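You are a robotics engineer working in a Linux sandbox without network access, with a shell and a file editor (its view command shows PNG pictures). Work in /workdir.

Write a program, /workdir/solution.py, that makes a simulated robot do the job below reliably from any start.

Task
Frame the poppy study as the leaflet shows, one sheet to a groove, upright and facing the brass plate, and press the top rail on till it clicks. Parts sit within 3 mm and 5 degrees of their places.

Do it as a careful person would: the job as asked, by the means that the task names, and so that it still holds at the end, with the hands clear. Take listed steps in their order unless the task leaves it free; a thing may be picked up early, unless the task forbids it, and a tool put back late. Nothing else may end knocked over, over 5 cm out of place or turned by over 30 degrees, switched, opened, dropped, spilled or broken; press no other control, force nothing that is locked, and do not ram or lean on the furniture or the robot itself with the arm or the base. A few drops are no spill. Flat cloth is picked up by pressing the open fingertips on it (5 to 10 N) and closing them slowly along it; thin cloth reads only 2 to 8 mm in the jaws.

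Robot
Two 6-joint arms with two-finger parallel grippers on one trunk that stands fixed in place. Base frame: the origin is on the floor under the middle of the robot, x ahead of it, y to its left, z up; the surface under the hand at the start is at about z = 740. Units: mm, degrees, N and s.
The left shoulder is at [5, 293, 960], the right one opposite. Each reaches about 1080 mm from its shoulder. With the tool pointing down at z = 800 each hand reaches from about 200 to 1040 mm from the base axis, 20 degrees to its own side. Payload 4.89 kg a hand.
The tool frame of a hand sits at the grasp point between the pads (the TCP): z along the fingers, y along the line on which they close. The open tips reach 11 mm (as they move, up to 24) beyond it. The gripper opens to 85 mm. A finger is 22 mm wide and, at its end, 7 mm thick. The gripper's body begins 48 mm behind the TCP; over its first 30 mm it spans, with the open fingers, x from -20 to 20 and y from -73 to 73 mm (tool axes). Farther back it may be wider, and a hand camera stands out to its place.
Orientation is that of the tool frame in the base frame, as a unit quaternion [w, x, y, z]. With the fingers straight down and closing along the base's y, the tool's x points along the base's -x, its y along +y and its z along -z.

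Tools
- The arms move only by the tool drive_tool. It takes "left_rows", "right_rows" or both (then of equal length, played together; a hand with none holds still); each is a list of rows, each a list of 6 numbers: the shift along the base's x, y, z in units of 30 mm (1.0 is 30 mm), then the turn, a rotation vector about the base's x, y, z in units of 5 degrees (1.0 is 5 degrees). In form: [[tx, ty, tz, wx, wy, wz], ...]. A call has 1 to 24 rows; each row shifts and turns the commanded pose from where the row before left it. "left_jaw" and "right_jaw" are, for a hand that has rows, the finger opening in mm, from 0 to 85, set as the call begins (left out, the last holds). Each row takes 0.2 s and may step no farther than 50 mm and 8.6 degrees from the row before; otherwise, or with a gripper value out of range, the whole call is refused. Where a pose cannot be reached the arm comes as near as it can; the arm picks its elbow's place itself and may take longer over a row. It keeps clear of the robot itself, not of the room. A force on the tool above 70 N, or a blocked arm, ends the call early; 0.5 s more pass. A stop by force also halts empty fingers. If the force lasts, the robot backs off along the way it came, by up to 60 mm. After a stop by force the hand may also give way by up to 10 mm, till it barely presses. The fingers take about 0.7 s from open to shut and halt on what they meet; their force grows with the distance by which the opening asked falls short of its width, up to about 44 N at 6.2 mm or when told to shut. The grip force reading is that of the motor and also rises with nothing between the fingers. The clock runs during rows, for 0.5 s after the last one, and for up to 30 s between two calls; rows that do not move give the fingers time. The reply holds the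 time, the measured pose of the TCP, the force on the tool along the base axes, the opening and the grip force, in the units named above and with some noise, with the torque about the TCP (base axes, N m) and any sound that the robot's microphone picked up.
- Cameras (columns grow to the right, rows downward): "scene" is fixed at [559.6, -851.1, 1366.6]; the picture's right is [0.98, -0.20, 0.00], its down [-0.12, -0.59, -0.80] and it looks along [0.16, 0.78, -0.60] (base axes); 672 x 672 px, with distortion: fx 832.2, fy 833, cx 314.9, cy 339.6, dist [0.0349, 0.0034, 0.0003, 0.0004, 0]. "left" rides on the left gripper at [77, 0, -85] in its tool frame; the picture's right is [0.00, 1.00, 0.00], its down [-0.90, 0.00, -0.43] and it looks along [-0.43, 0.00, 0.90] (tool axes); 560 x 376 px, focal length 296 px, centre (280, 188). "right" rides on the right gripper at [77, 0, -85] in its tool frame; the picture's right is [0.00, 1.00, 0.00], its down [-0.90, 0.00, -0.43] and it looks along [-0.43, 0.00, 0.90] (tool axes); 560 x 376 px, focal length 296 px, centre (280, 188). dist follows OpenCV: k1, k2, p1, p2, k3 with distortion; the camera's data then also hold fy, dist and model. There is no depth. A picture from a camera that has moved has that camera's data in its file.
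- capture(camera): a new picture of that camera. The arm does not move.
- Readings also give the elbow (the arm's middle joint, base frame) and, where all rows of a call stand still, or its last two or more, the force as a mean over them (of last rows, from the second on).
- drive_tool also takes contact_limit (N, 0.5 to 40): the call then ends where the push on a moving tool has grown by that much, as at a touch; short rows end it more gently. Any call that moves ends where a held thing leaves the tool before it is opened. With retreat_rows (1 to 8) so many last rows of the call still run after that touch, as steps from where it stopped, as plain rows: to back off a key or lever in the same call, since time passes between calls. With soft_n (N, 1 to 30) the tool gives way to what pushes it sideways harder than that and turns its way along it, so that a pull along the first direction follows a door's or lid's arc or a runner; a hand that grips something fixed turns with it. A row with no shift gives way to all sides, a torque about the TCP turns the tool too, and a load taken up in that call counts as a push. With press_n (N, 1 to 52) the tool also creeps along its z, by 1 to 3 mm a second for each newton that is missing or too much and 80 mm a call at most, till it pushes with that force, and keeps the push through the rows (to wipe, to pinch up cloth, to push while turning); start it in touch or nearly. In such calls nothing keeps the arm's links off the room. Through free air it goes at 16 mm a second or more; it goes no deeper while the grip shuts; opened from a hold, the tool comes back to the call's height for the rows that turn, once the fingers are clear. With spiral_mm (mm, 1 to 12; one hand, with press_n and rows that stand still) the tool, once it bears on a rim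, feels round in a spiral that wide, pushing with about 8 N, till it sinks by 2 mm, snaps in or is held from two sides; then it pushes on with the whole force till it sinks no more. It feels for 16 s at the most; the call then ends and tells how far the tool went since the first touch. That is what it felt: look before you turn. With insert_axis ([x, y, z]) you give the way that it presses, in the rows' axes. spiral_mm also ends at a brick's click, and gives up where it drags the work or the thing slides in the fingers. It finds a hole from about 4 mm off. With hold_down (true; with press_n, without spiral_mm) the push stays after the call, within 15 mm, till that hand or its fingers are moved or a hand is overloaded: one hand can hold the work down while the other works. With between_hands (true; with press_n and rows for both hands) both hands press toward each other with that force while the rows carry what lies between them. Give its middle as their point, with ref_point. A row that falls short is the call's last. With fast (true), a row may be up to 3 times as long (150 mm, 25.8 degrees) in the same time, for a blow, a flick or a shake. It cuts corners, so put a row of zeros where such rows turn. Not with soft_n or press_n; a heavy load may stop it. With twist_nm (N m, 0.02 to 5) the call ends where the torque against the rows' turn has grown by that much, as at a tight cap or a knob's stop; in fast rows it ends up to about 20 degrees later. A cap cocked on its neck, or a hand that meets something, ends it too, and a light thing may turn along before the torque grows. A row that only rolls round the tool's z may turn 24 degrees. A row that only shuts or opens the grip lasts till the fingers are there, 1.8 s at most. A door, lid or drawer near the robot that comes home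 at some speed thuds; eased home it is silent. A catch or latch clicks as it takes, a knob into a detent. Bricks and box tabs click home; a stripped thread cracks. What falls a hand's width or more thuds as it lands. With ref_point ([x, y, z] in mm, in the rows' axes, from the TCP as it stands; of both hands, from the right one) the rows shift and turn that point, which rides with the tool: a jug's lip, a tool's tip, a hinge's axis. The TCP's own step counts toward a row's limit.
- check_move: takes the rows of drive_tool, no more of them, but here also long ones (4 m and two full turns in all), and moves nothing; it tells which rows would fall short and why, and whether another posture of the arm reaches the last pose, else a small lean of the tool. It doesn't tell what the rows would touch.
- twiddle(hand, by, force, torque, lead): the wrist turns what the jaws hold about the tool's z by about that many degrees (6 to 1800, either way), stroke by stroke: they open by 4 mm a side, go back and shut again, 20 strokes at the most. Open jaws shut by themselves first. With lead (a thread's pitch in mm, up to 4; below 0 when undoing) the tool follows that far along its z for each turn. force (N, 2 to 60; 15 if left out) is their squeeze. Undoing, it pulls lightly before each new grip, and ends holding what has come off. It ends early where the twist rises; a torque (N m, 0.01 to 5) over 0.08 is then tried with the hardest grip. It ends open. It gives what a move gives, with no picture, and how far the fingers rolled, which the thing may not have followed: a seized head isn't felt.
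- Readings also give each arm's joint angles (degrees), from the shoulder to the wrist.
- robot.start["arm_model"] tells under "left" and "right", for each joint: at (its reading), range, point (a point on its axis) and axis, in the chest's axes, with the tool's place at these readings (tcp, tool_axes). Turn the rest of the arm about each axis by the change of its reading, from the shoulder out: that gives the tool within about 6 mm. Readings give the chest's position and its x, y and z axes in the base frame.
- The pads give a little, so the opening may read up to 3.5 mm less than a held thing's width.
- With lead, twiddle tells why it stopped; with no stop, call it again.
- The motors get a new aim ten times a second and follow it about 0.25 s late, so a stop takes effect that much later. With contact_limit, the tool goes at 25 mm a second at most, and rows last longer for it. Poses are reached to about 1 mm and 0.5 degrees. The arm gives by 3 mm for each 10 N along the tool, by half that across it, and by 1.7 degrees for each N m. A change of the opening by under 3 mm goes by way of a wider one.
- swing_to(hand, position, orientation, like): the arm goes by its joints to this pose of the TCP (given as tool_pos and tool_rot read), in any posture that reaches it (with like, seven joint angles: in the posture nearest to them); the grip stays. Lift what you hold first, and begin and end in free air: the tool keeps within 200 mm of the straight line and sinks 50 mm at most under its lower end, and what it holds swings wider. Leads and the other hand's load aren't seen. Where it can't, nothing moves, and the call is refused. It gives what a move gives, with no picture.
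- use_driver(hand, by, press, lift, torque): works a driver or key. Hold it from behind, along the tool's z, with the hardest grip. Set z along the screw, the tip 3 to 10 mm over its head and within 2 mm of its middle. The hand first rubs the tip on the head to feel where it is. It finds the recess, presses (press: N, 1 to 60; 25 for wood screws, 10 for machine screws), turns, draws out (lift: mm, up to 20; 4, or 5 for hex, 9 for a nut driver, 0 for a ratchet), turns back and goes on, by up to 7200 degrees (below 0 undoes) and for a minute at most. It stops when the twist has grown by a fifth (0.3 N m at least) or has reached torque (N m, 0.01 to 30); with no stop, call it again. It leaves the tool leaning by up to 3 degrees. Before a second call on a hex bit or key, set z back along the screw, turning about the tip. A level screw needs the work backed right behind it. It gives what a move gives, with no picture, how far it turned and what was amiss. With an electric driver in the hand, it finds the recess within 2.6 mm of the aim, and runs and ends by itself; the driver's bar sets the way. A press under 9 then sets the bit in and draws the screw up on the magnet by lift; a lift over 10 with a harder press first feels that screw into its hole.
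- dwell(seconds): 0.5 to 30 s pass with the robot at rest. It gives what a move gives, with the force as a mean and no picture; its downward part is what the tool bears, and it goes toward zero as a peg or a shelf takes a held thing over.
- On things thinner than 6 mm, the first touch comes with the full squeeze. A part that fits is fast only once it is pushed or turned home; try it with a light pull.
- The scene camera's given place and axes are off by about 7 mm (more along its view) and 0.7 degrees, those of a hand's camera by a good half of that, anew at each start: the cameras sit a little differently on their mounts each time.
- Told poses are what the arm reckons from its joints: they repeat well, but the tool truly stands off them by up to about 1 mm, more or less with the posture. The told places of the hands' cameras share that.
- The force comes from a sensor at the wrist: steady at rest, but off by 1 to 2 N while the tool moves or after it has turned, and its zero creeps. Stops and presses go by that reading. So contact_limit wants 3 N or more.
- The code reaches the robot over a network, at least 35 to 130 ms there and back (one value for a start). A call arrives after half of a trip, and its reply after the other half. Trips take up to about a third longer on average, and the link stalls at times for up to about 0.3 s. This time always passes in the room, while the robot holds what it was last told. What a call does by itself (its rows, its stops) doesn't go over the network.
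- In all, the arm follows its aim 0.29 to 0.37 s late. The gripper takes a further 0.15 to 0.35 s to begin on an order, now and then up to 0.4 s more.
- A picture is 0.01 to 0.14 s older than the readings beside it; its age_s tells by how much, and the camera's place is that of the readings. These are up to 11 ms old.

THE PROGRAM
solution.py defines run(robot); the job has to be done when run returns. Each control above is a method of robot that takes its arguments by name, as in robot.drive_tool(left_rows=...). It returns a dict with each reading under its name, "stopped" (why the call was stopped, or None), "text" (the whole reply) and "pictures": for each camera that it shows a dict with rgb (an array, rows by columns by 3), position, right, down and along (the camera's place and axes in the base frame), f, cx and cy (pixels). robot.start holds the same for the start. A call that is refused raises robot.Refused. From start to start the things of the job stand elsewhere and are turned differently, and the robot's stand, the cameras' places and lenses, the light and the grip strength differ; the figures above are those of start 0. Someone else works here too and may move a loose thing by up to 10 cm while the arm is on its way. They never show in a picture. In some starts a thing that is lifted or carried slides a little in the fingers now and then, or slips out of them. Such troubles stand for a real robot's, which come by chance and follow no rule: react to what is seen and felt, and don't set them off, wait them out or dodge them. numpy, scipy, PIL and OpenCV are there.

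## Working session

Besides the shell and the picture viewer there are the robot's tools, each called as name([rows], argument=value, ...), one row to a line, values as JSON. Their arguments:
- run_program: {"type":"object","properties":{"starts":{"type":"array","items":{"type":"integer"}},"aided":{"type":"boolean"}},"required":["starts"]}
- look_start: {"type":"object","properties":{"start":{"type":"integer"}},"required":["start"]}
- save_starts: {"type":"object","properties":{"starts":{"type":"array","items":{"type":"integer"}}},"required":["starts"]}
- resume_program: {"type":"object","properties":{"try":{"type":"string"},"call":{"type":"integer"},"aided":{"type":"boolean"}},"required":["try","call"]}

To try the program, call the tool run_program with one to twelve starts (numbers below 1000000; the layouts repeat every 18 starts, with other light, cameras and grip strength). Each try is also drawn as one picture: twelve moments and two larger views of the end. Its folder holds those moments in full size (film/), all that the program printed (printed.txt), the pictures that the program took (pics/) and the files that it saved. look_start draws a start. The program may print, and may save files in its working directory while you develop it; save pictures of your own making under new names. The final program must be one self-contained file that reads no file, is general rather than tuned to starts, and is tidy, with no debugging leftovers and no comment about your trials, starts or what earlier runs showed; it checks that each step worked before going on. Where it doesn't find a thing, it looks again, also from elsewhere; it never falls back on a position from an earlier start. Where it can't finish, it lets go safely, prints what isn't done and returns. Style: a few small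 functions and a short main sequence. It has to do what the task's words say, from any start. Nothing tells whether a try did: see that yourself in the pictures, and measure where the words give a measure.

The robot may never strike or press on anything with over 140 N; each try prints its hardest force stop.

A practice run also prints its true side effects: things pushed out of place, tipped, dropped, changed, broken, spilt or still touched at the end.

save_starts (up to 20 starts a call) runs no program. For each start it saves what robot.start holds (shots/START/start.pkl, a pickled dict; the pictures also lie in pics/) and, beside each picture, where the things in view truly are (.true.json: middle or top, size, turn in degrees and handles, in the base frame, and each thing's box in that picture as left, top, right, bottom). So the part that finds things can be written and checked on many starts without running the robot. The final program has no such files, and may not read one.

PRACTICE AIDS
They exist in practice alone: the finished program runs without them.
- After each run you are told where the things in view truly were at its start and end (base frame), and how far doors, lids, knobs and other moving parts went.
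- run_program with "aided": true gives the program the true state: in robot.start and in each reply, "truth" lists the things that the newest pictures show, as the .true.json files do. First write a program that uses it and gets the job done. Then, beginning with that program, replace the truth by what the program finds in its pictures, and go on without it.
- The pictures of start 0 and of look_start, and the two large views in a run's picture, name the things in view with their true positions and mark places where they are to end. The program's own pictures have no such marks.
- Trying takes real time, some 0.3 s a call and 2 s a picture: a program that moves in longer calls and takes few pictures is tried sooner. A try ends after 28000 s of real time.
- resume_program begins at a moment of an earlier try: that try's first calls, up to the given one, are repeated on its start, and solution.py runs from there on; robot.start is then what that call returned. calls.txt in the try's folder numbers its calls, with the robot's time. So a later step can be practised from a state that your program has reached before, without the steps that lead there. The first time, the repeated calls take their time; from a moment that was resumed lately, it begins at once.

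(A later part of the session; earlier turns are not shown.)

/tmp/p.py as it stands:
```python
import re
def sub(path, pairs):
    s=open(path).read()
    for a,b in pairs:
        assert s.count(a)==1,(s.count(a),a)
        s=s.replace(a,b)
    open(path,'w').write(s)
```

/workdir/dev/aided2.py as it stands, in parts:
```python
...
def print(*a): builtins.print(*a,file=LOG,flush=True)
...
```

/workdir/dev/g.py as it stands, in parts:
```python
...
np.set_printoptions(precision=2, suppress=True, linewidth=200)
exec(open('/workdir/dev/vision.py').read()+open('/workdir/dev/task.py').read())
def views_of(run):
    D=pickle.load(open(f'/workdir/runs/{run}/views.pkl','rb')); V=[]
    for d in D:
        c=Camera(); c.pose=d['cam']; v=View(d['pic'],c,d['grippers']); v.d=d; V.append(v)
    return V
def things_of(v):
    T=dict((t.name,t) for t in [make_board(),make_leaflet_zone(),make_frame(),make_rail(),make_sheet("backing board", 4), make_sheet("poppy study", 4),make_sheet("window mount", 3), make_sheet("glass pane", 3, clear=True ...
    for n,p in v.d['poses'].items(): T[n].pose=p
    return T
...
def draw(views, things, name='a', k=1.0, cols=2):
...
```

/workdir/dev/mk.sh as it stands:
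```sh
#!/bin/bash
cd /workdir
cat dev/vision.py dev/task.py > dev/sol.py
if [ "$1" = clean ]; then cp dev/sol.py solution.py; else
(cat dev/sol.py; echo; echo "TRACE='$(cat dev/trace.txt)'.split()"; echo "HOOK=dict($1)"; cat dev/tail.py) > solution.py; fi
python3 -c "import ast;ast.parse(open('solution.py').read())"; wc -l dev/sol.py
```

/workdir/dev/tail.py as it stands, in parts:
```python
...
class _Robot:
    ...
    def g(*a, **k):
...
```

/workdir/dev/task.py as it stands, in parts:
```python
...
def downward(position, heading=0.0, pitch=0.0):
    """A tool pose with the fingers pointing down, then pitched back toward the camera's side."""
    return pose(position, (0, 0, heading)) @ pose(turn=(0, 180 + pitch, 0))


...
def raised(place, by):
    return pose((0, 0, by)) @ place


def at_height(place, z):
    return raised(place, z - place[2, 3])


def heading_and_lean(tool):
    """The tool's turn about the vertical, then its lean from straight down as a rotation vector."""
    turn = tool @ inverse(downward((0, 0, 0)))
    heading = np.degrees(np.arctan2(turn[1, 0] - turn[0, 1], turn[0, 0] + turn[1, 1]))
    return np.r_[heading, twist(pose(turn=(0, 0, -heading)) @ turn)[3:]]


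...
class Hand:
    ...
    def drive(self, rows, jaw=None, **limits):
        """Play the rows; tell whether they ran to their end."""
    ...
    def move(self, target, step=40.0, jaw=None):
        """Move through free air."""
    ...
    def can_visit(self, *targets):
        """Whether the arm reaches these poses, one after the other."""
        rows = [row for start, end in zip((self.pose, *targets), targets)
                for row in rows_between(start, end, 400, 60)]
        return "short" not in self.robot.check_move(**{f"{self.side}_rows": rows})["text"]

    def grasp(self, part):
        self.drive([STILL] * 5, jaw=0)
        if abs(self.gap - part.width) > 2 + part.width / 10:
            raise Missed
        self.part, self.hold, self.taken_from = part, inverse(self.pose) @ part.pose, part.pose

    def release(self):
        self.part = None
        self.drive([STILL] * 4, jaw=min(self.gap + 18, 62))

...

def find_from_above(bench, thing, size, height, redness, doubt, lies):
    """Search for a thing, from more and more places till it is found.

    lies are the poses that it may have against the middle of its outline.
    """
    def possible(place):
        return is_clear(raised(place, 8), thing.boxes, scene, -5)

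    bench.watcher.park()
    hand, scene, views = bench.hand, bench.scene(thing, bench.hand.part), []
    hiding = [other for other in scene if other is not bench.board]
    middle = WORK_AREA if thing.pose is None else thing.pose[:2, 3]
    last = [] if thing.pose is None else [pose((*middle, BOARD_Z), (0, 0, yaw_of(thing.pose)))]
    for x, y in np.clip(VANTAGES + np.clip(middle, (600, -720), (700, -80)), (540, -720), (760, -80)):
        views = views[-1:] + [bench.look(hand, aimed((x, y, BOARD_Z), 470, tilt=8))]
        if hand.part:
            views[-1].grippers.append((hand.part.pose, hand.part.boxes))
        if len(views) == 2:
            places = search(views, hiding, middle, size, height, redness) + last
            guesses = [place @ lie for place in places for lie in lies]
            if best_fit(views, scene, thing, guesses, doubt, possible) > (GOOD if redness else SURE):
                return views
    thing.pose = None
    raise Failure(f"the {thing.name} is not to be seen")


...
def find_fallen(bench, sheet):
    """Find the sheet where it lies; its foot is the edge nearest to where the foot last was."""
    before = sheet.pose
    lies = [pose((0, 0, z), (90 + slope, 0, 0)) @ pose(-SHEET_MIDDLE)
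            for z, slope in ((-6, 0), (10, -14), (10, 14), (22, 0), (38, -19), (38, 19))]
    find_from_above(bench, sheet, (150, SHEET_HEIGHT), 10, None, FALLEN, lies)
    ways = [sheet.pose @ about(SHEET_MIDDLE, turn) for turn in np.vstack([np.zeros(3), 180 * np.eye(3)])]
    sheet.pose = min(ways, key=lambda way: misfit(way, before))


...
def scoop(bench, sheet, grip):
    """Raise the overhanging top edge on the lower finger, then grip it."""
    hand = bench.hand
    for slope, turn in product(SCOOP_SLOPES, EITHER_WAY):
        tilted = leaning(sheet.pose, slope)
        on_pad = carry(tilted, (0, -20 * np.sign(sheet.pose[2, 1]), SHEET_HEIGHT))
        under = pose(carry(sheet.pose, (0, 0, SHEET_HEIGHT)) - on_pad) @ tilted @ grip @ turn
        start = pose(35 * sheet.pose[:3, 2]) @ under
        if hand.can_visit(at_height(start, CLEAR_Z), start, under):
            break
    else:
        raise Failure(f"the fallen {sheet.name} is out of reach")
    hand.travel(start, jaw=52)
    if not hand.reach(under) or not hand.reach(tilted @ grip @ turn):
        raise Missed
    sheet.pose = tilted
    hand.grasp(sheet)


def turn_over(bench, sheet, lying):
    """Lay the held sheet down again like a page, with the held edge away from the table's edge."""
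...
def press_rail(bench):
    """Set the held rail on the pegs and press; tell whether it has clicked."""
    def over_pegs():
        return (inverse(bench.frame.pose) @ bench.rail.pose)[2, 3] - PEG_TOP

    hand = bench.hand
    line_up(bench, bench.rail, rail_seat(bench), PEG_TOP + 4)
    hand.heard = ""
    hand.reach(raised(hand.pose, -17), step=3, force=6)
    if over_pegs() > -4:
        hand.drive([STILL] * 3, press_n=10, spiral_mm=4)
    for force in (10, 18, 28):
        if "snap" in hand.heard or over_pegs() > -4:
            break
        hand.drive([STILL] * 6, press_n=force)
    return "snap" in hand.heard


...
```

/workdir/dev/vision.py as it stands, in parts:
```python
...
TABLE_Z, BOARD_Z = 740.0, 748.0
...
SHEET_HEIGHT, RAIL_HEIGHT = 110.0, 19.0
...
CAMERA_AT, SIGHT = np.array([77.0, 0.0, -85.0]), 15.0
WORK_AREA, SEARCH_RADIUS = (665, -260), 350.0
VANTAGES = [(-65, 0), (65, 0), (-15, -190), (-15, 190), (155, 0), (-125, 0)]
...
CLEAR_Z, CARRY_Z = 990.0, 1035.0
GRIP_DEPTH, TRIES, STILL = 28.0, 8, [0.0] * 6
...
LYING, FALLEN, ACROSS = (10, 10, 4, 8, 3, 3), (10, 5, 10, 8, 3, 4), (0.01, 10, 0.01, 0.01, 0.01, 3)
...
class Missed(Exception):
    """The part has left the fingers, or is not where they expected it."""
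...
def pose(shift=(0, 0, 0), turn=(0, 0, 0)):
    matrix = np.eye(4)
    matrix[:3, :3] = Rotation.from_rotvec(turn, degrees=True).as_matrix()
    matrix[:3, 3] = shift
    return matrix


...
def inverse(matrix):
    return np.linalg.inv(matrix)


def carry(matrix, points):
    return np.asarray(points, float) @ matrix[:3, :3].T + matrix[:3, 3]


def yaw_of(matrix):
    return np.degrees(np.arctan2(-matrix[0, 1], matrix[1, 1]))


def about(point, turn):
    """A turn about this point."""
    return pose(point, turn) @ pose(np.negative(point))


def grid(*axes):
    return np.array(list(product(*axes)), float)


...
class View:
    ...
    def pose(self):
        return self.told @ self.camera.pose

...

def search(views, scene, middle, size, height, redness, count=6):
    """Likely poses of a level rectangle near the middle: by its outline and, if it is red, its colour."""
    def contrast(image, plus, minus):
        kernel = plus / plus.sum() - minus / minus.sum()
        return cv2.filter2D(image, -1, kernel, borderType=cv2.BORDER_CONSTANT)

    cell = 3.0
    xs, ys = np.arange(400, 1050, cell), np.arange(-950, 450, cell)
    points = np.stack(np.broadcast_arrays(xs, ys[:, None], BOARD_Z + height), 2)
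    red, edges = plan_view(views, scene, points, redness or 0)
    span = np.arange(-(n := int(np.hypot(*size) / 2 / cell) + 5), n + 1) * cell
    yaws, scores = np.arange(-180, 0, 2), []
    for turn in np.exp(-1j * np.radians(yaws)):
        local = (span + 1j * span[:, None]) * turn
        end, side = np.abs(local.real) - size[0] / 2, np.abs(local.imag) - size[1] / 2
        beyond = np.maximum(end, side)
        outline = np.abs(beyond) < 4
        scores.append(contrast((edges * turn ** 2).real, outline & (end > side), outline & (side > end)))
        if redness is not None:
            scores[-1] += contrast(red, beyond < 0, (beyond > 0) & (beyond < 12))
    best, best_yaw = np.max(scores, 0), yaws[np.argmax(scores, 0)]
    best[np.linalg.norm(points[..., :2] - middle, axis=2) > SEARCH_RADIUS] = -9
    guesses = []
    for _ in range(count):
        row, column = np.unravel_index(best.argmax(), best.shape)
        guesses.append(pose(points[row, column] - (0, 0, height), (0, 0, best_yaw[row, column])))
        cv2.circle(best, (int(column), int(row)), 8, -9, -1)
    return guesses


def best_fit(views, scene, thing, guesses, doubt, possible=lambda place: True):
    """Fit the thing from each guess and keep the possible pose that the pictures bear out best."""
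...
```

```bash
cd /workdir && cat > /tmp/e.py <<'E'
exec(open('/tmp/p.py').read())
sub('/workdir/dev/vision.py',[
('''    return np.degrees(np.arctan2(-matrix[0, 1], matrix[1, 1]))
''','''    return np.degrees(np.arctan2(-matrix[0, 1], matrix[1, 1]))


def footprint(thing):
    """The level pose on the board's plane that lies under the thing's middle and runs along it."""
    x, y, _ = carry(thing.pose, thing.boxes[0].mean(0))
    return pose((x, y, BOARD_Z), (0, 0, np.degrees(np.arctan2(thing.pose[1, 0], thing.pose[0, 0]))))
'''),
])
sub('/workdir/dev/task.py',[
('''def find_from_above(bench, thing, size, height, redness, doubt, lies):
    """Search for a thing, from more and more places till it is found.

    lies are the poses that it may have against the middle of its outline.
    """
''','''def find_from_above(bench, thing, size, height, redness, doubt, lies, shifts=((0, 0, 0),)):
    """Search for a thing, from more and more places till it is found.

    lies are the poses that it may have against the middle of its outline; shifts are those that it
    has most likely made since it was last seen.
    """
'''),
('''    middle = WORK_AREA if thing.pose is None else thing.pose[:2, 3]
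    last = [] if thing.pose is None else [pose((*middle, BOARD_Z), (0, 0, yaw_of(thing.pose)))]
''','''    middle, likely = WORK_AREA, []
    if thing.pose is not None:
        middle, likely = footprint(thing)[:2, 3], [footprint(thing) @ pose(shift) for shift in shifts]
'''),
('search(views, hiding, middle, size, height, redness) + last','search(views, hiding, middle, size, height, redness) + likely'),
('if best_fit(views, scene, thing, guesses, doubt, possible)','if best_fit(views, hiding, thing, guesses, doubt, possible)'),
('''    find_from_above(bench, sheet, (150, SHEET_HEIGHT), 10, None, FALLEN, lies)
''','''    shifts = grid(range(-90, 91, 30), (-68, 68) if before[2, 2] > 0.9 else (0,), (0,))
    find_from_above(bench, sheet, (150, SHEET_HEIGHT), 10, None, FALLEN, lies, shifts)
'''),
('''    def grasp(self, part):
        self.drive([STILL] * 5, jaw=0)
        if abs(self.gap - part.width) > 2 + part.width / 10:
            raise Missed
        self.part, self.hold, self.taken_from = part, inverse(self.pose) @ part.pose, part.pose
''','''    def grasp(self, part):
        """Shut the fingers, which square the part and centre it between them."""
        self.drive([STILL] * 5, jaw=0)
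        if abs(self.gap - part.width) > 2 + part.width / 10:
            raise Missed
        hold = inverse(self.pose) @ part.pose
        hold = pose(turn=np.degrees(np.cross(hold[:3, 1] * hold[1, 1], (0, 1, 0)))) @ hold
        self.part, self.hold, self.taken_from = part, pose((0, -hold[1, 3], 0)) @ hold, part.pose
'''),
])
E
python3 /tmp/e.py && dev/mk.sh "glass=1"
```

```text
1073 dev/sol.py
```

run_program(starts=[37,41,42,44], aided=true)

```text
start 37: the program ran to its end; ended at 343 s after 191 calls; force stops 0; side effects: none; picture: runs/034_start37/film.png
truly, at the start (base frame, mm): box frame middle [724.0, -197.0, 822.0], turned -85.0 degrees; glass pane middle [620.0, -1.0, 803.0], turned -85.0 degrees; window mount middle [772.0, -398.0, 803.0], turned -85.0 degrees; poppy study middle [659.0, -409.0, 803.0], turned -85.0 degrees; backing board middle [730.0, 10.0, 803.0], turned -85.0 degrees; top rail middle [541.0, -205.0, 755.0], turned 92.0 degrees; framing board middle [684.0, -200.0, 753.0], turned -85.0 degrees
truly, at the end (base frame, mm): box frame middle [724.0, -197.0, 822.0], turned -85.0 degrees; glass pane middle [532.0, 181.0, 741.0], turned -94.0 degrees; window mount middle [719.0, -196.0, 830.0], turned -85.0 degrees; poppy study middle [728.0, -196.0, 830.0], turned -85.0 degrees; backing board middle [737.0, -195.0, 830.0], turned -85.0 degrees; top rail middle [541.0, -205.0, 755.0], turned 92.0 degrees; yellow painting shirt middle [672.0, 435.0, 764.0], its own corners (two of the hem, then the upper outer ends) [[647.0, 462.0, 741.0], [634.0, 414.0, 742.0], [696.0, 344.0, 741.0], [577.0, 513.0, 743.0]], the middle of its top edge [674.0, 476.0, 741.0], 25% lying open
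Stopped: the right hand cannot get to [ 711. -199. 1033.]. Not fitted: glass pane, top rail.

start 41: the program ran to its end; ended at 433 s after 240 calls; force stops 0; side effects: none; picture: runs/034_start41/film.png
truly, at the start (base frame, mm): box frame middle [704.0, -253.0, 822.0], turned 165.0 degrees; glass pane middle [647.0, -3.0, 803.0], turned -91.0 degrees; window mount middle [750.0, -415.0, 803.0], turned -91.0 degrees; poppy study middle [637.0, -413.0, 803.0], turned -91.0 degrees; backing board middle [757.0, -5.0, 803.0], turned -91.0 degrees; top rail middle [607.0, -45.0, 757.0], turned 88.0 degrees
truly, at the end (base frame, mm): box frame middle [704.0, -253.0, 822.0], turned 165.0 degrees; glass pane middle [708.0, -240.0, 830.0], turned -14.0 degrees; window mount middle [705.0, -249.0, 830.0], turned 165.0 degrees; poppy study middle [703.0, -257.0, 830.0], turned 165.0 degrees; top rail middle [704.0, -253.0, 896.0], turned 165.0 degrees; framing board middle [687.0, -209.0, 753.0], turned -91.0 degrees; frame leaflet middle [983.0, -293.0, 873.0], turned -87.0 degrees
The study is framed and the top rail has clicked on.

start 42: the program ran to its end; ended at 321 s after 179 calls; force stops 0; side effects: bf glass is still touched; picture: runs/034_start42/film.png
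truly, at the start (base frame, mm): box frame middle [721.0, -234.0, 822.0], turned -88.0 degrees; glass pane middle [629.0, -32.0, 803.0], turned -88.0 degrees; window mount middle [756.0, -438.0, 803.0], turned -88.0 degrees; poppy study middle [642.0, -442.0, 803.0], turned -88.0 degrees; backing board middle [739.0, -29.0, 803.0], turned -88.0 degrees; top rail middle [552.0, -164.0, 757.0], turned -102.0 degrees; framing board middle [681.0, -236.0, 753.0], turned -88.0 degrees; frame leaflet middle [961.0, -299.0, 873.0], turned -86.0 degrees
truly, at the end (base frame, mm): box frame middle [721.0, -234.0, 822.0], turned -88.0 degrees; glass pane middle [538.0, 157.0, 991.0], turned -116.0 degrees; window mount middle [717.0, -235.0, 830.0], turned -88.0 degrees; poppy study middle [725.0, -234.0, 830.0], turned -88.0 degrees; backing board middle [735.0, -234.0, 830.0], turned -88.0 degrees; top rail middle [553.0, -164.0, 757.0], turned -102.0 degrees
Stopped: the right hand cannot get to [ 498.  184. 1035.]. Not fitted: glass pane, top rail.
A hand could not be withdrawn.

start 44: the program ran to its end; ended at 300 s after 176 calls; force stops 0; side effects: none; picture: runs/034_start44/film.png
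truly, at the start (base frame, mm): box frame middle [724.0, -307.0, 822.0], turned -90.0 degrees; glass pane middle [638.0, -103.0, 803.0], turned -90.0 degrees; window mount middle [755.0, -512.0, 803.0], turned -90.0 degrees; poppy study middle [641.0, -513.0, 803.0], turned -90.0 degrees; backing board middle [748.0, -102.0, 803.0], turned -90.0 degrees; top rail middle [563.0, -326.0, 757.0], turned -78.0 degrees; framing board middle [684.0, -308.0, 753.0], turned -90.0 degrees
truly, at the end (base frame, mm): box frame middle [724.0, -307.0, 822.0], turned -90.0 degrees; glass pane middle [710.0, -308.0, 830.0], turned -90.0 degrees; window mount middle [720.0, -308.0, 830.0], turned -90.0 degrees; poppy study middle [729.0, -307.0, 830.0], turned -90.0 degrees; top rail middle [724.0, -307.0, 896.0], turned -89.0 degrees; framing board middle [684.0, -308.0, 753.0], turned -90.0 degrees; frame leaflet middle [1004.0, -244.0, 873.0], turned -108.0 degrees
The study is framed and the top rail has clicked on.
```

```bash
cd /workdir && for s in 37 42; do echo == $s;  awk "/HOOK topple glass/{f=1} f" runs/034_start$s/log.txt | grep -B14 -A40 "== scoop" | cut -c1-230; done
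```

```text
== 37
         * glass pane ([600.0, 189.0, 741.0], -98.0, 90, [740.0, 743.0])
   #169 300.9 r [565.0, 188.9, 768.6] -99.9 F [3.4, -0.5, 6.0] gap 18.5 0.8 {'press_n': 6}  
         * glass pane ([517.0, 183.0, 741.0], -95.0, 90, [740.0, 743.0])
   #170 303.4 r [564.8, 188.7, 768.7] -99.9 F [0.5, -0.2, -0.3] gap 36.3 0.0 {'right_jaw': 36.5}  
         * glass pane ([516.0, 183.0, 741.0], -95.0, 90, [740.0, 743.0])
  -> slide True
  == find_fallen glass pane
   #171 305.5 r [563.6, 188.9, 987.7] -99.9 F [0.5, -0.2, -0.7] gap 36.3 0.1   
   #172 309.0 r [540.3, -80.0, 1119.8] -0.2 F [6.5, 1.5, 2.4] gap 36.3 0.0   
   view 45 right
   #174 310.8 r [665.8, -80.0, 1119.8] -0.2 F [6.3, 1.8, 2.4] gap 36.3 0.0   
   view 46 right
   best_fit [45, 46] 78 0.92 glass pane mid[516.04 183.91 740.17] x[-0.09 -1.    0.  ] top[-1.    0.09  0.01]
   misfit 9.21 [ 4.56 -2.57 -1.49 -0.76 -4.77 -1.  ]
  == scoop glass pane
   check right hand would fall short: row 3, 4 (row 3: the arm would meet the robot's body; short by 26.0 mm and 0.0 degrees; another posture of the arm reache
   check right hand would fall short: row 3 (row 3: the arm would meet the robot's body; short by 25.0 mm and 0.0 degrees; another posture of the arm reaches t
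   check every row is in reach
   #179 317.4 r [441.0, 190.5, 989.4] 85.6 F [12.7, 5.0, 6.6] gap 52.5 0.1 {'right_jaw': 52}  
   #180 319.5 r [441.2, 191.1, 755.2] 84.5 F [12.5, 4.8, 6.5] gap 52.5 0.0 {'right_jaw': 52}  
   #181 321.8 r [476.2, 188.4, 754.0] 85.0 F [-0.1, 0.4, -0.1] gap 52.5 0.0 {'contact_limit': 5.0}  
   #182 324.5 r [485.0, 186.8, 801.2] 85.0 F [0.0, 0.0, -1.0] gap 52.5 0.0 {'contact_limit': 5.0}  
         * glass pane ([523.0, 182.0, 761.0], -95.0, 110, [740.0, 781.0])
   #183 327.0 r [485.8, 186.5, 803.7] 85.1 F [1.8, -0.2, 3.5] gap 3.7 34.0 {'right_jaw': 0}  
         * glass pane ([536.0, 181.0, 770.0], -95.0, 122, [740.0, 801.0])
 #184 330.3 r [485.3, 186.7, 1032.6] 84.7 F [0.2, -0.3, -0.8] gap 3.0 34.3   
       * glass pane ([538.0, 181.0, 994.0], -94.0, 125, [960.0, 1028.0])
 == lower_sheet glass pane
  == line_up glass pane
   #185 332.0 r [526.4, 116.2, 1033.3] 54.1 F [-1.5, -1.1, -2.0] gap 3.0 34.1   
         * glass pane ([563.0, 89.0, 986.0], -125.0, 136, [945.0, 1027.0])
   #186 332.9 r [526.3, 116.3, 1033.2] 54.3 F [-1.6, -1.1, -1.9] gap 3.0 34.7   
   !! line_up Failure('the right hand cannot get to [ 711. -199. 1033.]')
  !! lower_sheet Failure('the right hand cannot get to [ 711. -199. 1033.]')
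 !! frame_sheet Failure('the right hand cannot get to [ 711. -199. 1033.]')
#187 334.8 r [484.1, 186.5, 1034.9] 84.8 F [0.4, -0.8, -0.6] gap 3.0 34.6   
      * glass pane ([537.0, 180.0, 996.0], -95.0, 126, [963.0, 1030.0])
#188 336.7 r [483.6, 187.3, 836.3] 85.2 F [0.3, -0.2, -0.7] gap 3.0 34.2   
      * glass pane ([537.0, 182.0, 798.0], -94.0, 126, [764.0, 831.0])
#189 338.9 r [484.5, 186.2, 809.8] 84.9 F [0.2, 0.0, -0.2] gap 3.3 34.7 {'contact_limit': 5.0} STOP  the force on the tool changed by as much as  
      * glass pane ([538.0, 180.0, 772.0], -94.0, 124, [740.0, 804.0])
#190 340.8 r [484.3, 186.2, 809.6] 84.9 F [-0.4, 0.0, -0.7] gap 20.7 0.2 {'right_jaw': 21.3}  
      * glass pane ([536.0, 180.0, 768.0], -95.0, 119, [740.0, 797.0])
#191 342.9 r [484.5, 186.2, 1035.0] 84.9 F [0.0, 0.3, -0.5] gap 20.7 0.1   ['heard: thud']
      * glass pane ([532.0, 181.0, 741.0], -94.0, 90, [740.0, 743.0])
cpu 31.47573177
== 42
         * glass pane ([625.0, 159.0, 741.0], -110.0, 90, [740.0, 743.0])
   #158 285.6 r [569.8, 135.1, 768.7] -103.2 F [3.5, -0.3, 5.8] gap 18.0 0.3 {'press_n': 6}  
         * glass pane ([532.0, 164.0, 741.0], -116.0, 90, [740.0, 743.0])
   #159 286.8 r [562.3, 135.6, 768.5] -103.2 F [3.5, -0.6, 5.6] gap 18.0 0.5 {'press_n': 6}  
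         * glass pane ([524.0, 165.0, 741.0], -116.0, 90, [740.0, 743.0])
   #160 289.5 r [562.1, 135.5, 768.6] -103.2 F [0.2, 0.2, -0.7] gap 36.0 0.0 {'right_jaw': 36.0}  
  -> slide True
  == find_fallen glass pane
   #161 291.6 r [560.8, 135.6, 987.5] -103.2 F [0.0, -0.4, -0.4] gap 36.0 0.1   
   #162 295.4 r [541.1, -80.3, 1118.8] 0.1 F [-2.3, 4.0, -1.3] gap 36.0 0.1   
   view 44 right
   #164 297.2 r [665.5, -79.3, 1119.1] 0.2 F [-2.9, 4.0, -1.0] gap 36.0 0.1   
   view 45 right
   best_fit [44, 45] 78 0.82 glass pane mid[524.78 170.69 735.56] x[-0.44 -0.9  -0.01] top[-0.9   0.44  0.04]
  == scoop glass pane
   check right hand would fall short: row 2, 3, 4 (row 2: the arm would meet the other arm; short by 146.0 mm and 34.0 degrees; another posture of the arm reac
   check right hand would fall short: row 3, 4 (row 3: joint 6 at its end (1 is at the shoulder); short by 4.0 mm and 2.0 degrees; another posture of the arm r
   check right hand would fall short: row 2, 3, 4 (row 2: the arm would meet the other arm; short by 129.0 mm and 29.0 degrees; another posture of the arm reac
   check every row is in reach
   #170 304.8 r [460.2, 201.5, 990.4] -116.1 F [-3.3, 3.8, -2.7] gap 52.0 0.1 {'right_jaw': 52}  
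   #171 305.9 r [460.0, 201.8, 940.9] -116.1 F [-3.0, 3.2, -2.2] gap 52.0 0.1 {'right_jaw': 52}  
   #172 308.0 r [459.9, 202.9, 752.5] -116.1 F [-3.1, 3.2, -1.9] gap 52.0 0.0 {'right_jaw': 52}  
   #173 310.1 r [487.8, 188.6, 751.5] -117.3 F [-0.4, 0.7, -0.2] gap 52.0 0.1 {'contact_limit': 5.0}  
   #174 312.8 r [497.4, 183.5, 796.3] -116.7 F [0.1, -0.2, -1.3] gap 52.0 0.3 {'contact_limit': 5.0}  
         * glass pane ([529.0, 161.0, 758.0], -116.0, 108, [740.0, 777.0])
   #175 315.4 r [498.5, 183.9, 799.0] -116.9 F [1.1, -2.3, 4.2] gap 4.8 39.4 {'right_jaw': 0}  
         * glass pane ([542.0, 155.0, 768.0], -117.0, 119, [740.0, 796.0])
 #176 318.5 r [497.3, 183.6, 1027.7] -116.6 F [-2.6, -1.5, -2.9] gap 2.8 37.0   
       * glass pane ([538.0, 157.0, 991.0], -116.0, 127, [957.0, 1026.0])
 #177 319.4 r [497.2, 183.6, 1027.7] -116.6 F [-2.5, -1.3, -2.9] gap 2.8 37.2   
 !! frame_sheet Failure('the right hand cannot get to [ 498.  184. 1035.]')
#178 320.3 r [497.2, 183.6, 1027.7] -116.6 F [-2.3, -1.9, -2.8] gap 2.8 37.2   
#179 321.2 r [497.2, 183.6, 1027.7] -116.6 F [-2.4, -1.6, -3.0] gap 2.8 37.1   
cpu 31.853824175
```

```bash
cd /workdir && cat > /tmp/e.py <<'E'
exec(open('/tmp/p.py').read())
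sub('/workdir/dev/task.py',[
('''    """Raise the overhanging top edge on the lower finger, then grip it."""
''','''    """Raise the overhanging top edge on the lower finger, grip it, and lift the sheet upright."""
'''),
('''        if hand.can_visit(at_height(start, CLEAR_Z), start, under):
''','''        lifted = raised(tilted @ grip @ turn, 100)
        upright = downward((*sheet.pose[:2, 3], CARRY_Z), heading_and_lean(lifted)[0])
        if hand.can_visit(at_height(start, CLEAR_Z), start, under, lifted, upright):
'''),
('''    sheet.pose = tilted
    hand.grasp(sheet)
''','''    sheet.pose = tilted
    hand.grasp(sheet)
    hand.move(lifted, step=20)
    hand.move(upright, step=20)
'''),
])
E
python3 /tmp/e.py && dev/mk.sh "glass=1"
```

```text
1077 dev/sol.py
```

run_program(starts=[37,42,46], aided=true)

```text
start 37: the program ran to its end; ended at 317 s after 192 calls; force stops 0; side effects: none; picture: runs/035_start37/film.png
truly, at the start (base frame, mm): box frame middle [724.0, -197.0, 822.0], turned -85.0 degrees; glass pane middle [620.0, -1.0, 803.0], turned -85.0 degrees; window mount middle [772.0, -398.0, 803.0], turned -85.0 degrees; poppy study middle [659.0, -409.0, 803.0], turned -85.0 degrees; backing board middle [730.0, 10.0, 803.0], turned -85.0 degrees; top rail middle [541.0, -205.0, 755.0], turned 92.0 degrees; framing board middle [684.0, -200.0, 753.0], turned -85.0 degrees
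truly, at the end (base frame, mm): box frame middle [724.0, -197.0, 822.0], turned -85.0 degrees; glass pane middle [710.0, -199.0, 830.0], turned -85.0 degrees; window mount middle [720.0, -197.0, 830.0], turned -85.0 degrees; poppy study middle [728.0, -197.0, 830.0], turned -85.0 degrees; top rail middle [724.0, -197.0, 896.0], turned 95.0 degrees; framing board middle [684.0, -200.0, 753.0], turned -85.0 degrees; frame leaflet middle [997.0, -252.0, 873.0], turned -89.0 degrees; yellow painting shirt middle [672.0, 435.0, 764.0], its own corners (two of the hem, then the upper outer ends) [[647.0, 462.0, 741.0], [634.0, 414.0, 742.0], [696.0, 344.0, 741.0], [577.0, 513.0, 743.0]], the middle of its top edge [674.0, 476.0, 741.0], 25% lying open
The study is framed and the top rail has clicked on.

start 42: the program ran to its end; ended at 371 s after 206 calls; force stops 0; side effects: none; picture: runs/035_start42/film.png
truly, at the start (base frame, mm): box frame middle [721.0, -234.0, 822.0], turned -88.0 degrees; glass pane middle [629.0, -32.0, 803.0], turned -88.0 degrees; window mount middle [756.0, -438.0, 803.0], turned -88.0 degrees; poppy study middle [642.0, -442.0, 803.0], turned -88.0 degrees; backing board middle [739.0, -29.0, 803.0], turned -88.0 degrees; top rail middle [552.0, -164.0, 757.0], turned -102.0 degrees; framing board middle [681.0, -236.0, 753.0], turned -88.0 degrees; frame leaflet middle [961.0, -299.0, 873.0], turned -86.0 degrees
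truly, at the end (base frame, mm): box frame middle [721.0, -234.0, 822.0], turned -88.0 degrees; glass pane middle [523.0, 166.0, 741.0], turned -118.0 degrees; window mount middle [717.0, -235.0, 830.0], turned -88.0 degrees; poppy study middle [725.0, -234.0, 830.0], turned -88.0 degrees; top rail middle [553.0, -164.0, 757.0], turned -102.0 degrees; framing board middle [681.0, -236.0, 753.0], turned -88.0 degrees; yellow painting shirt middle [671.0, 385.0, 764.0], its own corners (two of the hem, then the upper outer ends) [[647.0, 412.0, 741.0], [634.0, 364.0, 742.0], [696.0, 294.0, 741.0], [576.0, 463.0, 743.0]], the middle of its top edge [674.0, 426.0, 741.0], 25% lying open
Stopped: the glass pane is not to be seen. Not fitted: glass pane, top rail.

start 46: the program ran to its end; ended at 273 s after 152 calls; force stops 0; side effects: none; picture: runs/035_start46/film.png
truly, at the start (base frame, mm): box frame middle [718.0, -330.0, 822.0], turned -87.0 degrees; glass pane middle [624.0, -129.0, 803.0], turned -87.0 degrees; window mount middle [756.0, -533.0, 803.0], turned -87.0 degrees; poppy study middle [643.0, -538.0, 803.0], turned -87.0 degrees; backing board middle [734.0, -124.0, 803.0], turned -87.0 degrees; top rail middle [572.0, -249.0, 757.0], turned -93.0 degrees; framing board middle [678.0, -332.0, 753.0], turned -87.0 degrees
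truly, at the end (base frame, mm): box frame middle [718.0, -330.0, 822.0], turned -87.0 degrees; glass pane middle [707.0, 53.0, 746.0], turned -104.0 degrees; window mount middle [713.0, -331.0, 830.0], turned -87.0 degrees; poppy study middle [723.0, -329.0, 830.0], turned -87.0 degrees; backing board middle [732.0, -329.0, 830.0], turned -88.0 degrees; top rail middle [572.0, -249.0, 757.0], turned -93.0 degrees; framing board middle [678.0, -331.0, 753.0], turned -87.0 degrees; yellow painting shirt middle [671.0, 285.0, 764.0], its own corners (two of the hem, then the upper outer ends) [[647.0, 312.0, 741.0], [634.0, 264.0, 742.0], [696.0, 194.0, 741.0], [576.0, 363.0, 743.0]], the middle of its top edge [674.0, 326.0, 741.0], 25% lying open
Stopped: the glass pane is not to be seen. Not fitted: glass pane, top rail.
```

```bash
cd /workdir && f() { awk "/HOOK topple $2/{f=1} f" runs/035_start$1/log.txt | grep "best_fit\|\* $2\|\* top\|!!\|-> slide\|check r\|scoop" | cut -c1-150 | tail -n $3; }; echo == 42; f 42 glass 14; echo == 46; f 46 glass 24; cat > /tmp/a.py <<'E'
exec(open('/workdir/dev/g.py').read())
A=views_of('035_start42'); B=views_of('035_start46')
draw([A[-6],A[-3],B[-6],B[-5]],[],k=1.3,cols=2)
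E
python3 /tmp/a.py
```

```text
== 42
         * glass pane ([716.0, 151.0, 746.0], -103.0, 90, [740.0, 751.0])
         * glass pane ([715.0, 151.0, 746.0], -103.0, 90, [740.0, 751.0])
         * glass pane ([623.0, 159.0, 741.0], -110.0, 90, [740.0, 743.0])
         * glass pane ([531.0, 165.0, 741.0], -118.0, 90, [740.0, 743.0])
         * glass pane ([523.0, 166.0, 741.0], -118.0, 90, [740.0, 743.0])
  -> slide True
   best_fit [56, 57] 78 0.79 glass pane mid[523.3  171.78 735.01] x[-0.47 -0.88 -0.  ] top[-0.88  0.47  0.05]
   best_fit [57, 58] 78 0.58 glass pane mid[682.96 -11.65 760.41] x[ 0.01 -0.99  0.11] top[-1.   -0.01 -0.03]
   best_fit [58, 59] 78 0.78 glass pane mid[522.68 169.53 739.81] x[-0.47 -0.88  0.02] top[-0.88  0.47 -0.03]
   best_fit [59, 60] 78 0.78 glass pane mid[522.84 170.99 736.73] x[-0.47 -0.88  0.  ] top[-0.88  0.47 -0.02]
   best_fit [60, 61] 78 0.76 glass pane mid[521.67 168.02 737.01] x[-0.47 -0.88 -0.03] top[-0.88  0.47  0.01]
   !! find_fallen Failure('the glass pane is not to be seen')
  !! pick_fallen Failure('the glass pane is not to be seen')
 !! frame_sheet Failure('the glass pane is not to be seen')
== 46
       * glass pane ([624.0, -129.0, 826.0], -87.0, 0, [771.0, 881.0])
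       * glass pane ([639.0, -128.0, 826.0], -88.0, 8, [771.0, 881.0])
       * glass pane ([694.0, -126.0, 762.0], -88.0, 77, [748.0, 775.0])
  best_fit [31, 32] 9 0.36 glass pane mid[ 619.01 -148.37  802.23] yaw -87.28 tilt[ 5.56 -0.01]
   best_fit [33, 34] 14 0.95 framing board mid[ 678.44 -331.29  756.25] yaw -87.26 tilt[-0.  0.]
   best_fit [35, 36] 120 0.95 glass pane mid[ 693.35 -125.46  766.85] x[ 0.03 -1.    0.02] top[-0.99 -0.04 -0.12]
   best_fit [37, 38, 39] 30 1.00 table's edge mid[ 497.31 -127.46  740.  ] yaw -89.90 tilt[0. 0.]
         * glass pane ([694.0, -125.0, 762.0], -87.0, 77, [748.0, 775.0])
         * glass pane ([692.0, -33.0, 762.0], -90.0, 77, [748.0, 776.0])
         * glass pane ([707.0, 53.0, 746.0], -103.0, 85, [740.0, 753.0])
         * glass pane ([707.0, 53.0, 746.0], -104.0, 88, [740.0, 752.0])
  -> slide True
         * glass pane ([707.0, 53.0, 746.0], -104.0, 89, [740.0, 751.0])
   best_fit [40, 41] 78 0.71 glass pane mid[ 591.12 -114.9   784.69] x[ 0.04 -1.   -0.07] top[-0.94 -0.01 -0.34]
   best_fit [41, 42] 78 0.63 glass pane mid[ 663.9  -109.59  766.16] x[ 0.03 -0.99 -0.15] top[-1.   -0.04  0.07]
   best_fit [42, 43] 78 0.69 glass pane mid[ 597.   -112.57  769.87] x[ 0.04 -1.   -0.02] top[-1.   -0.04  0.05]
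   best_fit [43, 44] 78 0.70 glass pane mid[ 595.25 -116.39  801.6 ] x[ 0.04 -1.   -0.08] top[-0.93 -0.01 -0.36]
   best_fit [44, 45] 78 0.78 glass pane mid[ 586.6  -113.44  775.56] x[ 0.05 -1.   -0.06] top[-0.95 -0.07  0.31]
   !! find_fallen Failure('the glass pane is not to be seen')
  !! pick_fallen Failure('the glass pane is not to be seen')
 !! frame_sheet Failure('the glass pane is not to be seen')
```

View /workdir/v/a.png

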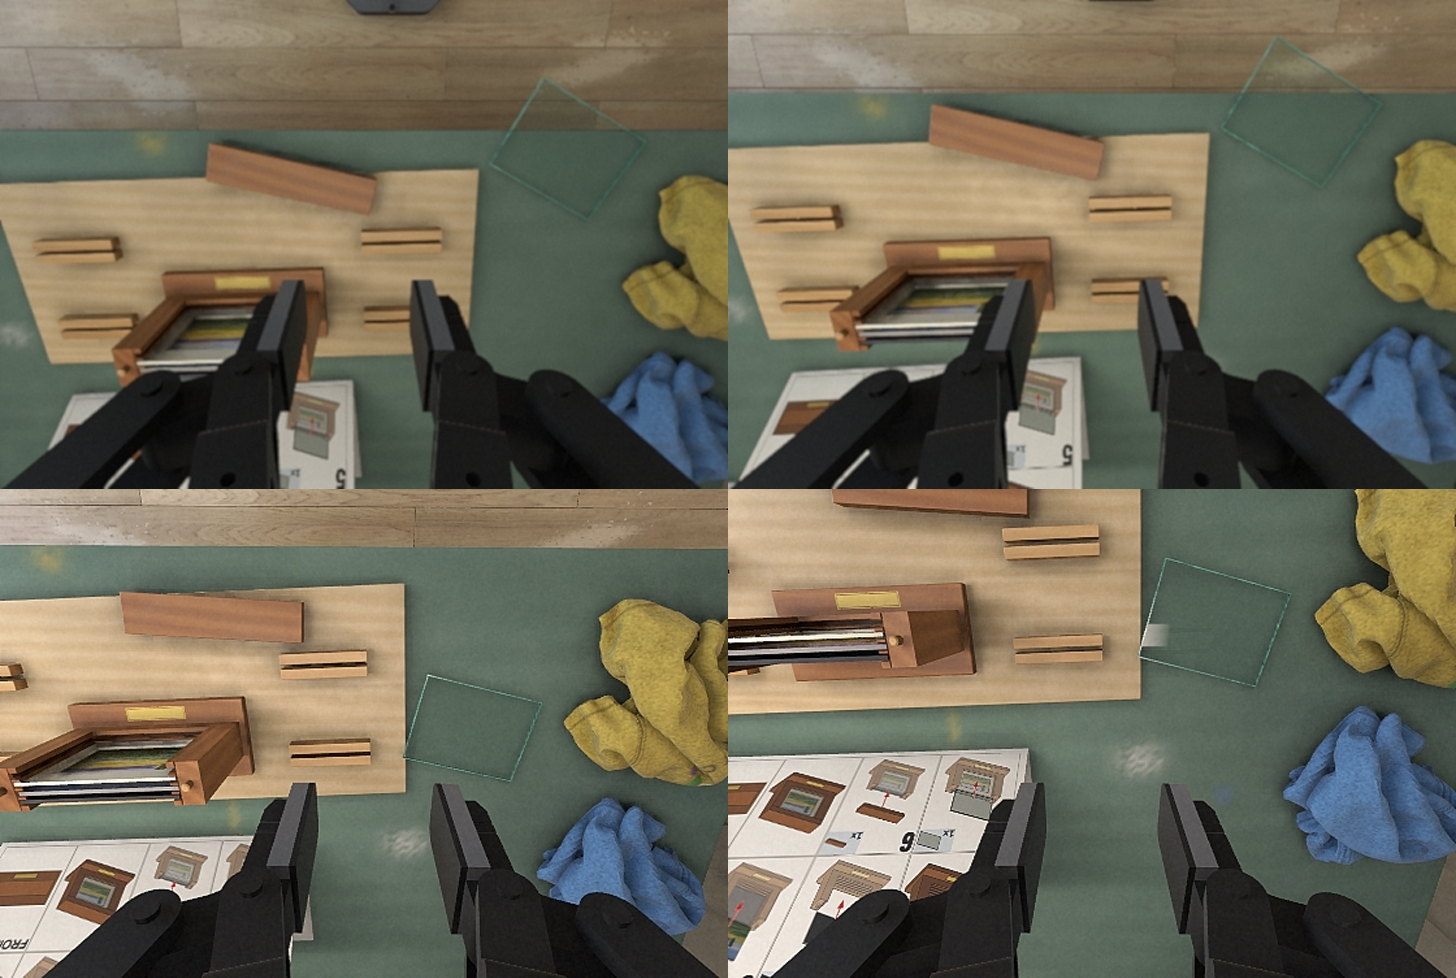

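```bash
cd /workdir && cat > /tmp/e.py <<'E'
exec(open('/tmp/p.py').read())
sub('/workdir/dev/vision.py',[
('WORK_AREA, SEARCH_RADIUS = (665, -260), 350.0','WORK_AREA, SEARCH_RADII = (665, -260), (350,) * 6 + (110,) * 4 + (40,) * 2'),
('def search(views, scene, middle, size, height, redness, count=6):','def search(views, scene, middle, size, height, redness):'),
('''    best[np.linalg.norm(points[..., :2] - middle, axis=2) > SEARCH_RADIUS] = -9
    guesses = []
    for _ in range(count):
''','''    guesses = []
    for radius in SEARCH_RADII:
        best[np.linalg.norm(points[..., :2] - middle, axis=2) > radius] = -9
'''),
])
sub('/workdir/dev/task.py',[
('''def find_from_above(bench, thing, size, height, redness, doubt, lies, shifts=((0, 0, 0),)):
    """Search for a thing, from more and more places till it is found.

    lies are the poses that it may have against the middle of its outline; shifts are those that it
    has most likely made since it was last seen.
    """
''','''def find_from_above(bench, thing, size, height, redness, doubt, lies):
    """Search for a thing, from more and more places till it is found.

    lies are the poses that it may have against the middle of its outline.
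    """
'''),
('''    middle, likely = WORK_AREA, []
    if thing.pose is not None:
        middle, likely = footprint(thing)[:2, 3], [footprint(thing) @ pose(shift) for shift in shifts]
''','''    last = [] if thing.pose is None else [footprint(thing)]
    middle = last[0][:2, 3] if last else WORK_AREA
'''),
('redness) + likely','redness) + last'),
('''    shifts = grid(range(-90, 91, 30), (-68, 68) if before[2, 2] > 0.9 else (0,), (0,))
    find_from_above(bench, sheet, (150, SHEET_HEIGHT), 10, None, FALLEN, lies, shifts)
''','''    find_from_above(bench, sheet, (150, SHEET_HEIGHT), 10, None, FALLEN, lies)
'''),
])
E
python3 /tmp/e.py; cat > /tmp/a.py <<'E'
exec(open('/workdir/dev/g.py').read())
import glob,re,os,time
from multiprocessing import Pool
def job(a):
    run,i,j,name,old=a
    V=views_of(run); vs=[V[i],V[j]]
    T=things_of(vs[1]); th=T[name]; b=T['framing board']
    scene=[t for t in T.values() if t.pose is not None and t is not th]
    hiding=[t for t in scene if t is not b]
    tr=vs[1].d['truth'][name][0]
    mid=footprint(th)[:2,3]
    places=search(vs,hiding,mid,(150,110),10,None)
    d=[np.linalg.norm(p[:2,3]-tr[:2]) for p in places]
    return f"{run[:3]}.{run[9:]} {i} {name[:2]} off{np.linalg.norm(mid-tr[:2]):.0f} {next((k for k,x in enumerate(d) if x<16),99)}"
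J=[]
for f in sorted(glob.glob('/workdir/runs/03[345]*/log.txt')):
    t=open(f).read()
    for m in re.finditer(r"== find_fallen[^=]*?best_fit \[(\d+), (\d+)\] \d+ ([\d.]+) (glass pane)", t):
        J.append((f.split('/')[-2],int(m[1]),int(m[2]),m[4],m[3]))
cv2.setNumThreads(1)
with Pool(2) as p:
    R=list(p.imap(job,J))
for k in range(0,len(R),4): print(' | '.join(x.ljust(26) for x in R[k:k+4]))
E
OMP_NUM_THREADS=1 timeout 570 python3 /tmp/a.py
```

```text
033.37 52 gl off69 3       | 033.37 57 gl off138 4      | 033.37 59 gl off64 8       | 033.37 64 gl off120 99    
033.37 69 gl off120 99     | 033.41 58 gl off70 0       | 033.41 63 gl off64 6       | 033.41 66 gl off119 99    
033.41 71 gl off42 3       | 033.41 73 gl off26 1       | 033.41 75 gl off18 2       | 033.41 77 gl off6 6       
033.42 52 gl off69 4       | 033.42 58 gl off135 99     | 033.42 60 gl off81 8       | 034.37 35 gl off70 1      
034.37 40 gl off24 6       | 034.37 43 gl off14 10      | 034.37 45 gl off2 6        | 034.41 35 gl off69 0      
034.41 40 gl off62 6       | 034.41 42 gl off18 2       | 034.41 44 gl off10 6       | 034.42 35 gl off70 2      
034.42 40 gl off26 6       | 034.42 44 gl off14 3       | 035.42 47 gl off69 3       | 035.42 52 gl off24 6      
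035.42 56 gl off14 2       | 035.46 35 gl off70 4       | 035.46 40 gl off25 6      
```

```bash
cd /workdir && dev/mk.sh "backing=1,poppy=-1"
```

```text
1074 dev/sol.py
```

run_program(starts=[39,40,43,47], aided=true)

```text
start 39: the program ran to its end; ended at 687 s after 405 calls; force stops 0; side effects: none; picture: runs/036_start39/film.png
truly, at the start (base frame, mm): box frame middle [722.0, -250.0, 822.0], turned -90.0 degrees; glass pane middle [637.0, -45.0, 803.0], turned -90.0 degrees; window mount middle [751.0, -455.0, 803.0], turned -90.0 degrees; poppy study middle [637.0, -455.0, 803.0], turned -90.0 degrees; backing board middle [747.0, -45.0, 803.0], turned -90.0 degrees; top rail middle [585.0, -265.0, 757.0], turned -61.0 degrees
truly, at the end (base frame, mm): box frame middle [722.0, -250.0, 822.0], turned -90.0 degrees; glass pane middle [709.0, -251.0, 830.0], turned -90.0 degrees; window mount middle [718.0, -250.0, 830.0], turned -90.0 degrees; poppy study middle [727.0, -251.0, 830.0], turned -90.0 degrees; top rail middle [722.0, -250.0, 896.0], turned -90.0 degrees; framing board middle [682.0, -250.0, 753.0], turned -90.0 degrees; frame leaflet middle [972.0, -361.0, 873.0], turned -91.0 degrees; yellow painting shirt middle [671.0, 385.0, 764.0], its own corners (two of the hem, then the upper outer ends) [[647.0, 412.0, 741.0], [634.0, 364.0, 742.0], [696.0, 294.0, 741.0], [576.0, 463.0, 743.0]], the middle of its top edge [674.0, 426.0, 741.0], 25% lying open
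The study is framed and the top rail has clicked on.

start 40: the program ran to its end; ended at 561 s after 321 calls; force stops 0; side effects: none; picture: runs/036_start40/film.png
truly, at the start (base frame, mm): box frame middle [727.0, -276.0, 822.0], turned -88.0 degrees; glass pane middle [635.0, -74.0, 803.0], turned -88.0 degrees; window mount middle [762.0, -480.0, 803.0], turned -88.0 degrees; poppy study middle [649.0, -484.0, 803.0], turned -88.0 degrees; backing board middle [745.0, -70.0, 803.0], turned -88.0 degrees; top rail middle [607.0, -280.0, 757.0], turned -88.0 degrees; framing board middle [687.0, -277.0, 753.0], turned -88.0 degrees; yellow painting shirt middle [671.0, 335.0, 764.0], its own corners (two of the hem, then the upper outer ends) [[647.0, 362.0, 741.0], [634.0, 314.0, 742.0], [696.0, 244.0, 741.0], [576.0, 413.0, 743.0]], the middle of its top edge [674.0, 376.0, 741.0], 25% lying open
truly, at the end (base frame, mm): box frame middle [726.0, -276.0, 822.0], turned -88.0 degrees; glass pane middle [713.0, -276.0, 830.0], turned -88.0 degrees; window mount middle [722.0, -276.0, 830.0], turned -88.0 degrees; poppy study middle [731.0, -275.0, 830.0], turned -88.0 degrees; top rail middle [726.0, -276.0, 896.0], turned -88.0 degrees; framing board middle [687.0, -277.0, 753.0], turned -88.0 degrees; frame leaflet middle [974.0, -304.0, 873.0], turned -93.0 degrees; yellow painting shirt middle [671.0, 335.0, 764.0], its own corners (two of the hem, then the upper outer ends) [[647.0, 362.0, 741.0], [634.0, 314.0, 742.0], [696.0, 244.0, 741.0], [576.0, 413.0, 743.0]], the middle of its top edge [674.0, 376.0, 741.0], 25% lying open
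The study is framed and the top rail has clicked on.

start 43: the program ran to its end; ended at 571 s after 330 calls; force stops 0; side effects: none; picture: runs/036_start43/film.png
truly, at the start (base frame, mm): box frame middle [772.0, -250.0, 822.0], turned -90.0 degrees; glass pane middle [687.0, -45.0, 803.0], turned -90.0 degrees; window mount middle [801.0, -455.0, 803.0], turned -90.0 degrees; poppy study middle [687.0, -455.0, 803.0], turned -90.0 degrees; backing board middle [797.0, -45.0, 803.0], turned -90.0 degrees; top rail middle [612.0, -182.0, 757.0], turned -70.0 degrees; framing board middle [732.0, -250.0, 753.0], turned -90.0 degrees
truly, at the end (base frame, mm): box frame middle [772.0, -250.0, 822.0], turned -90.0 degrees; glass pane middle [758.0, -250.0, 830.0], turned -90.0 degrees; window mount middle [768.0, -249.0, 830.0], turned -90.0 degrees; poppy study middle [777.0, -250.0, 830.0], turned -90.0 degrees; top rail middle [772.0, -250.0, 896.0], turned -90.0 degrees; framing board middle [732.0, -250.0, 753.0], turned -90.0 degrees; frame leaflet middle [1017.0, -295.0, 873.0], turned -99.0 degrees
The study is framed and the top rail has clicked on.

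start 47: the program ran to its end; ended at 552 s after 324 calls; force stops 0; side effects: none; picture: runs/036_start47/film.png
truly, at the start (base frame, mm): box frame middle [703.0, -281.0, 822.0], turned -173.0 degrees; glass pane middle [645.0, -69.0, 803.0], turned -89.0 degrees; window mount middle [765.0, -477.0, 803.0], turned -89.0 degrees; poppy study middle [651.0, -479.0, 803.0], turned -89.0 degrees; backing board middle [755.0, -67.0, 803.0], turned -89.0 degrees; top rail middle [553.0, -111.0, 756.0], turned 93.0 degrees; framing board middle [693.0, -273.0, 753.0], turned -89.0 degrees
truly, at the end (base frame, mm): box frame middle [704.0, -281.0, 822.0], turned -173.0 degrees; glass pane middle [702.0, -268.0, 830.0], turned -173.0 degrees; window mount middle [703.0, -277.0, 830.0], turned -174.0 degrees; poppy study middle [704.0, -286.0, 830.0], turned -173.0 degrees; top rail middle [704.0, -281.0, 896.0], turned -173.0 degrees; framing board middle [693.0, -273.0, 753.0], turned -89.0 degrees; frame leaflet middle [992.0, -372.0, 873.0], turned -99.0 degrees
The study is framed and the top rail has clicked on.
```

```bash
cd /workdir && cat > dev/fin.py <<'E'
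"""Judge aided runs by the last truth in their logs: python3 dev/fin.py 036"""
import sys,glob,re,ast,numpy as np
for pat in sys.argv[1:]:
  for f in sorted(glob.glob(f'/workdir/runs/{pat}_*/log.txt'),key=lambda f:(f.split('/')[-2][:3],int(f.split('start')[-1].split('/')[0]))):
    t=open(f).read(); T={}
    for m in re.finditer(r'\* ([a-z ]+) (\(.*\))',t): T[m[1]]=ast.literal_eval(m[2])
    F=T['box frame']; a=np.radians(F[1]); out=[]
    for n in ('backing board','poppy study','window mount','glass pane','top rail'):
        d=np.subtract(T[n][0],F[0]); v=-np.sin(a)*d[0]+np.cos(a)*d[1]; u=np.cos(a)*d[0]+np.sin(a)*d[1]
        out.append(f"{n[:2]} {u:4.1f} {v:5.1f} z{T[n][0][2]:.0f} y{(T[n][1]-F[1]+90)%360-90:.0f} t{T[n][2]}")
    ev=[k+str(t.count(s)) for k,s in (('missed','Missed()'),('fallen','== pick_fallen'),('relower','-> lower_sheet False'),('moved','-> measure False'),('room','== make_room'),('spiral','spiral_mm'),('repress','-> press_rail False'),('reboard','Failure')) if s in t]
    print(f.split('/')[-2],' | '.join(out),*ev)
E
python3 dev/fin.py 036; dev/mk.sh "poppy=1,window=-1"
```

```text
036_start39 ba  0.0  14.0 z830 y180 t180 | po  1.0   5.0 z830 y0 t180 | wi -0.0  -4.0 z830 y0 t0 | gl  1.0 -13.0 z830 y0 t0 | to  0.0   0.0 z896 y0 t0 missed2 fallen3 relower1 spiral1
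036_start40 ba  0.5  14.0 z830 y180 t180 | po -0.8   5.0 z830 y0 t0 | wi -0.1  -4.0 z830 y0 t0 | gl -0.5 -13.0 z830 y0 t0 | to  0.0   0.0 z896 y0 t0 fallen2
036_start43 ba  0.0  14.0 z830 y180 t180 | po  0.0   5.0 z830 y0 t0 | wi -1.0  -4.0 z830 y0 t0 | gl -0.0 -14.0 z830 y0 t0 | to  0.0   0.0 z896 y0 t0 fallen2
036_start47 ba -0.3  14.1 z830 y180 t180 | po  0.6   5.0 z830 y0 t0 | wi  0.5  -4.1 z830 y-1 t0 | gl  0.4 -13.1 z830 y0 t0 | to -0.0   0.0 z896 y0 t0 fallen2
1074 dev/sol.py
```

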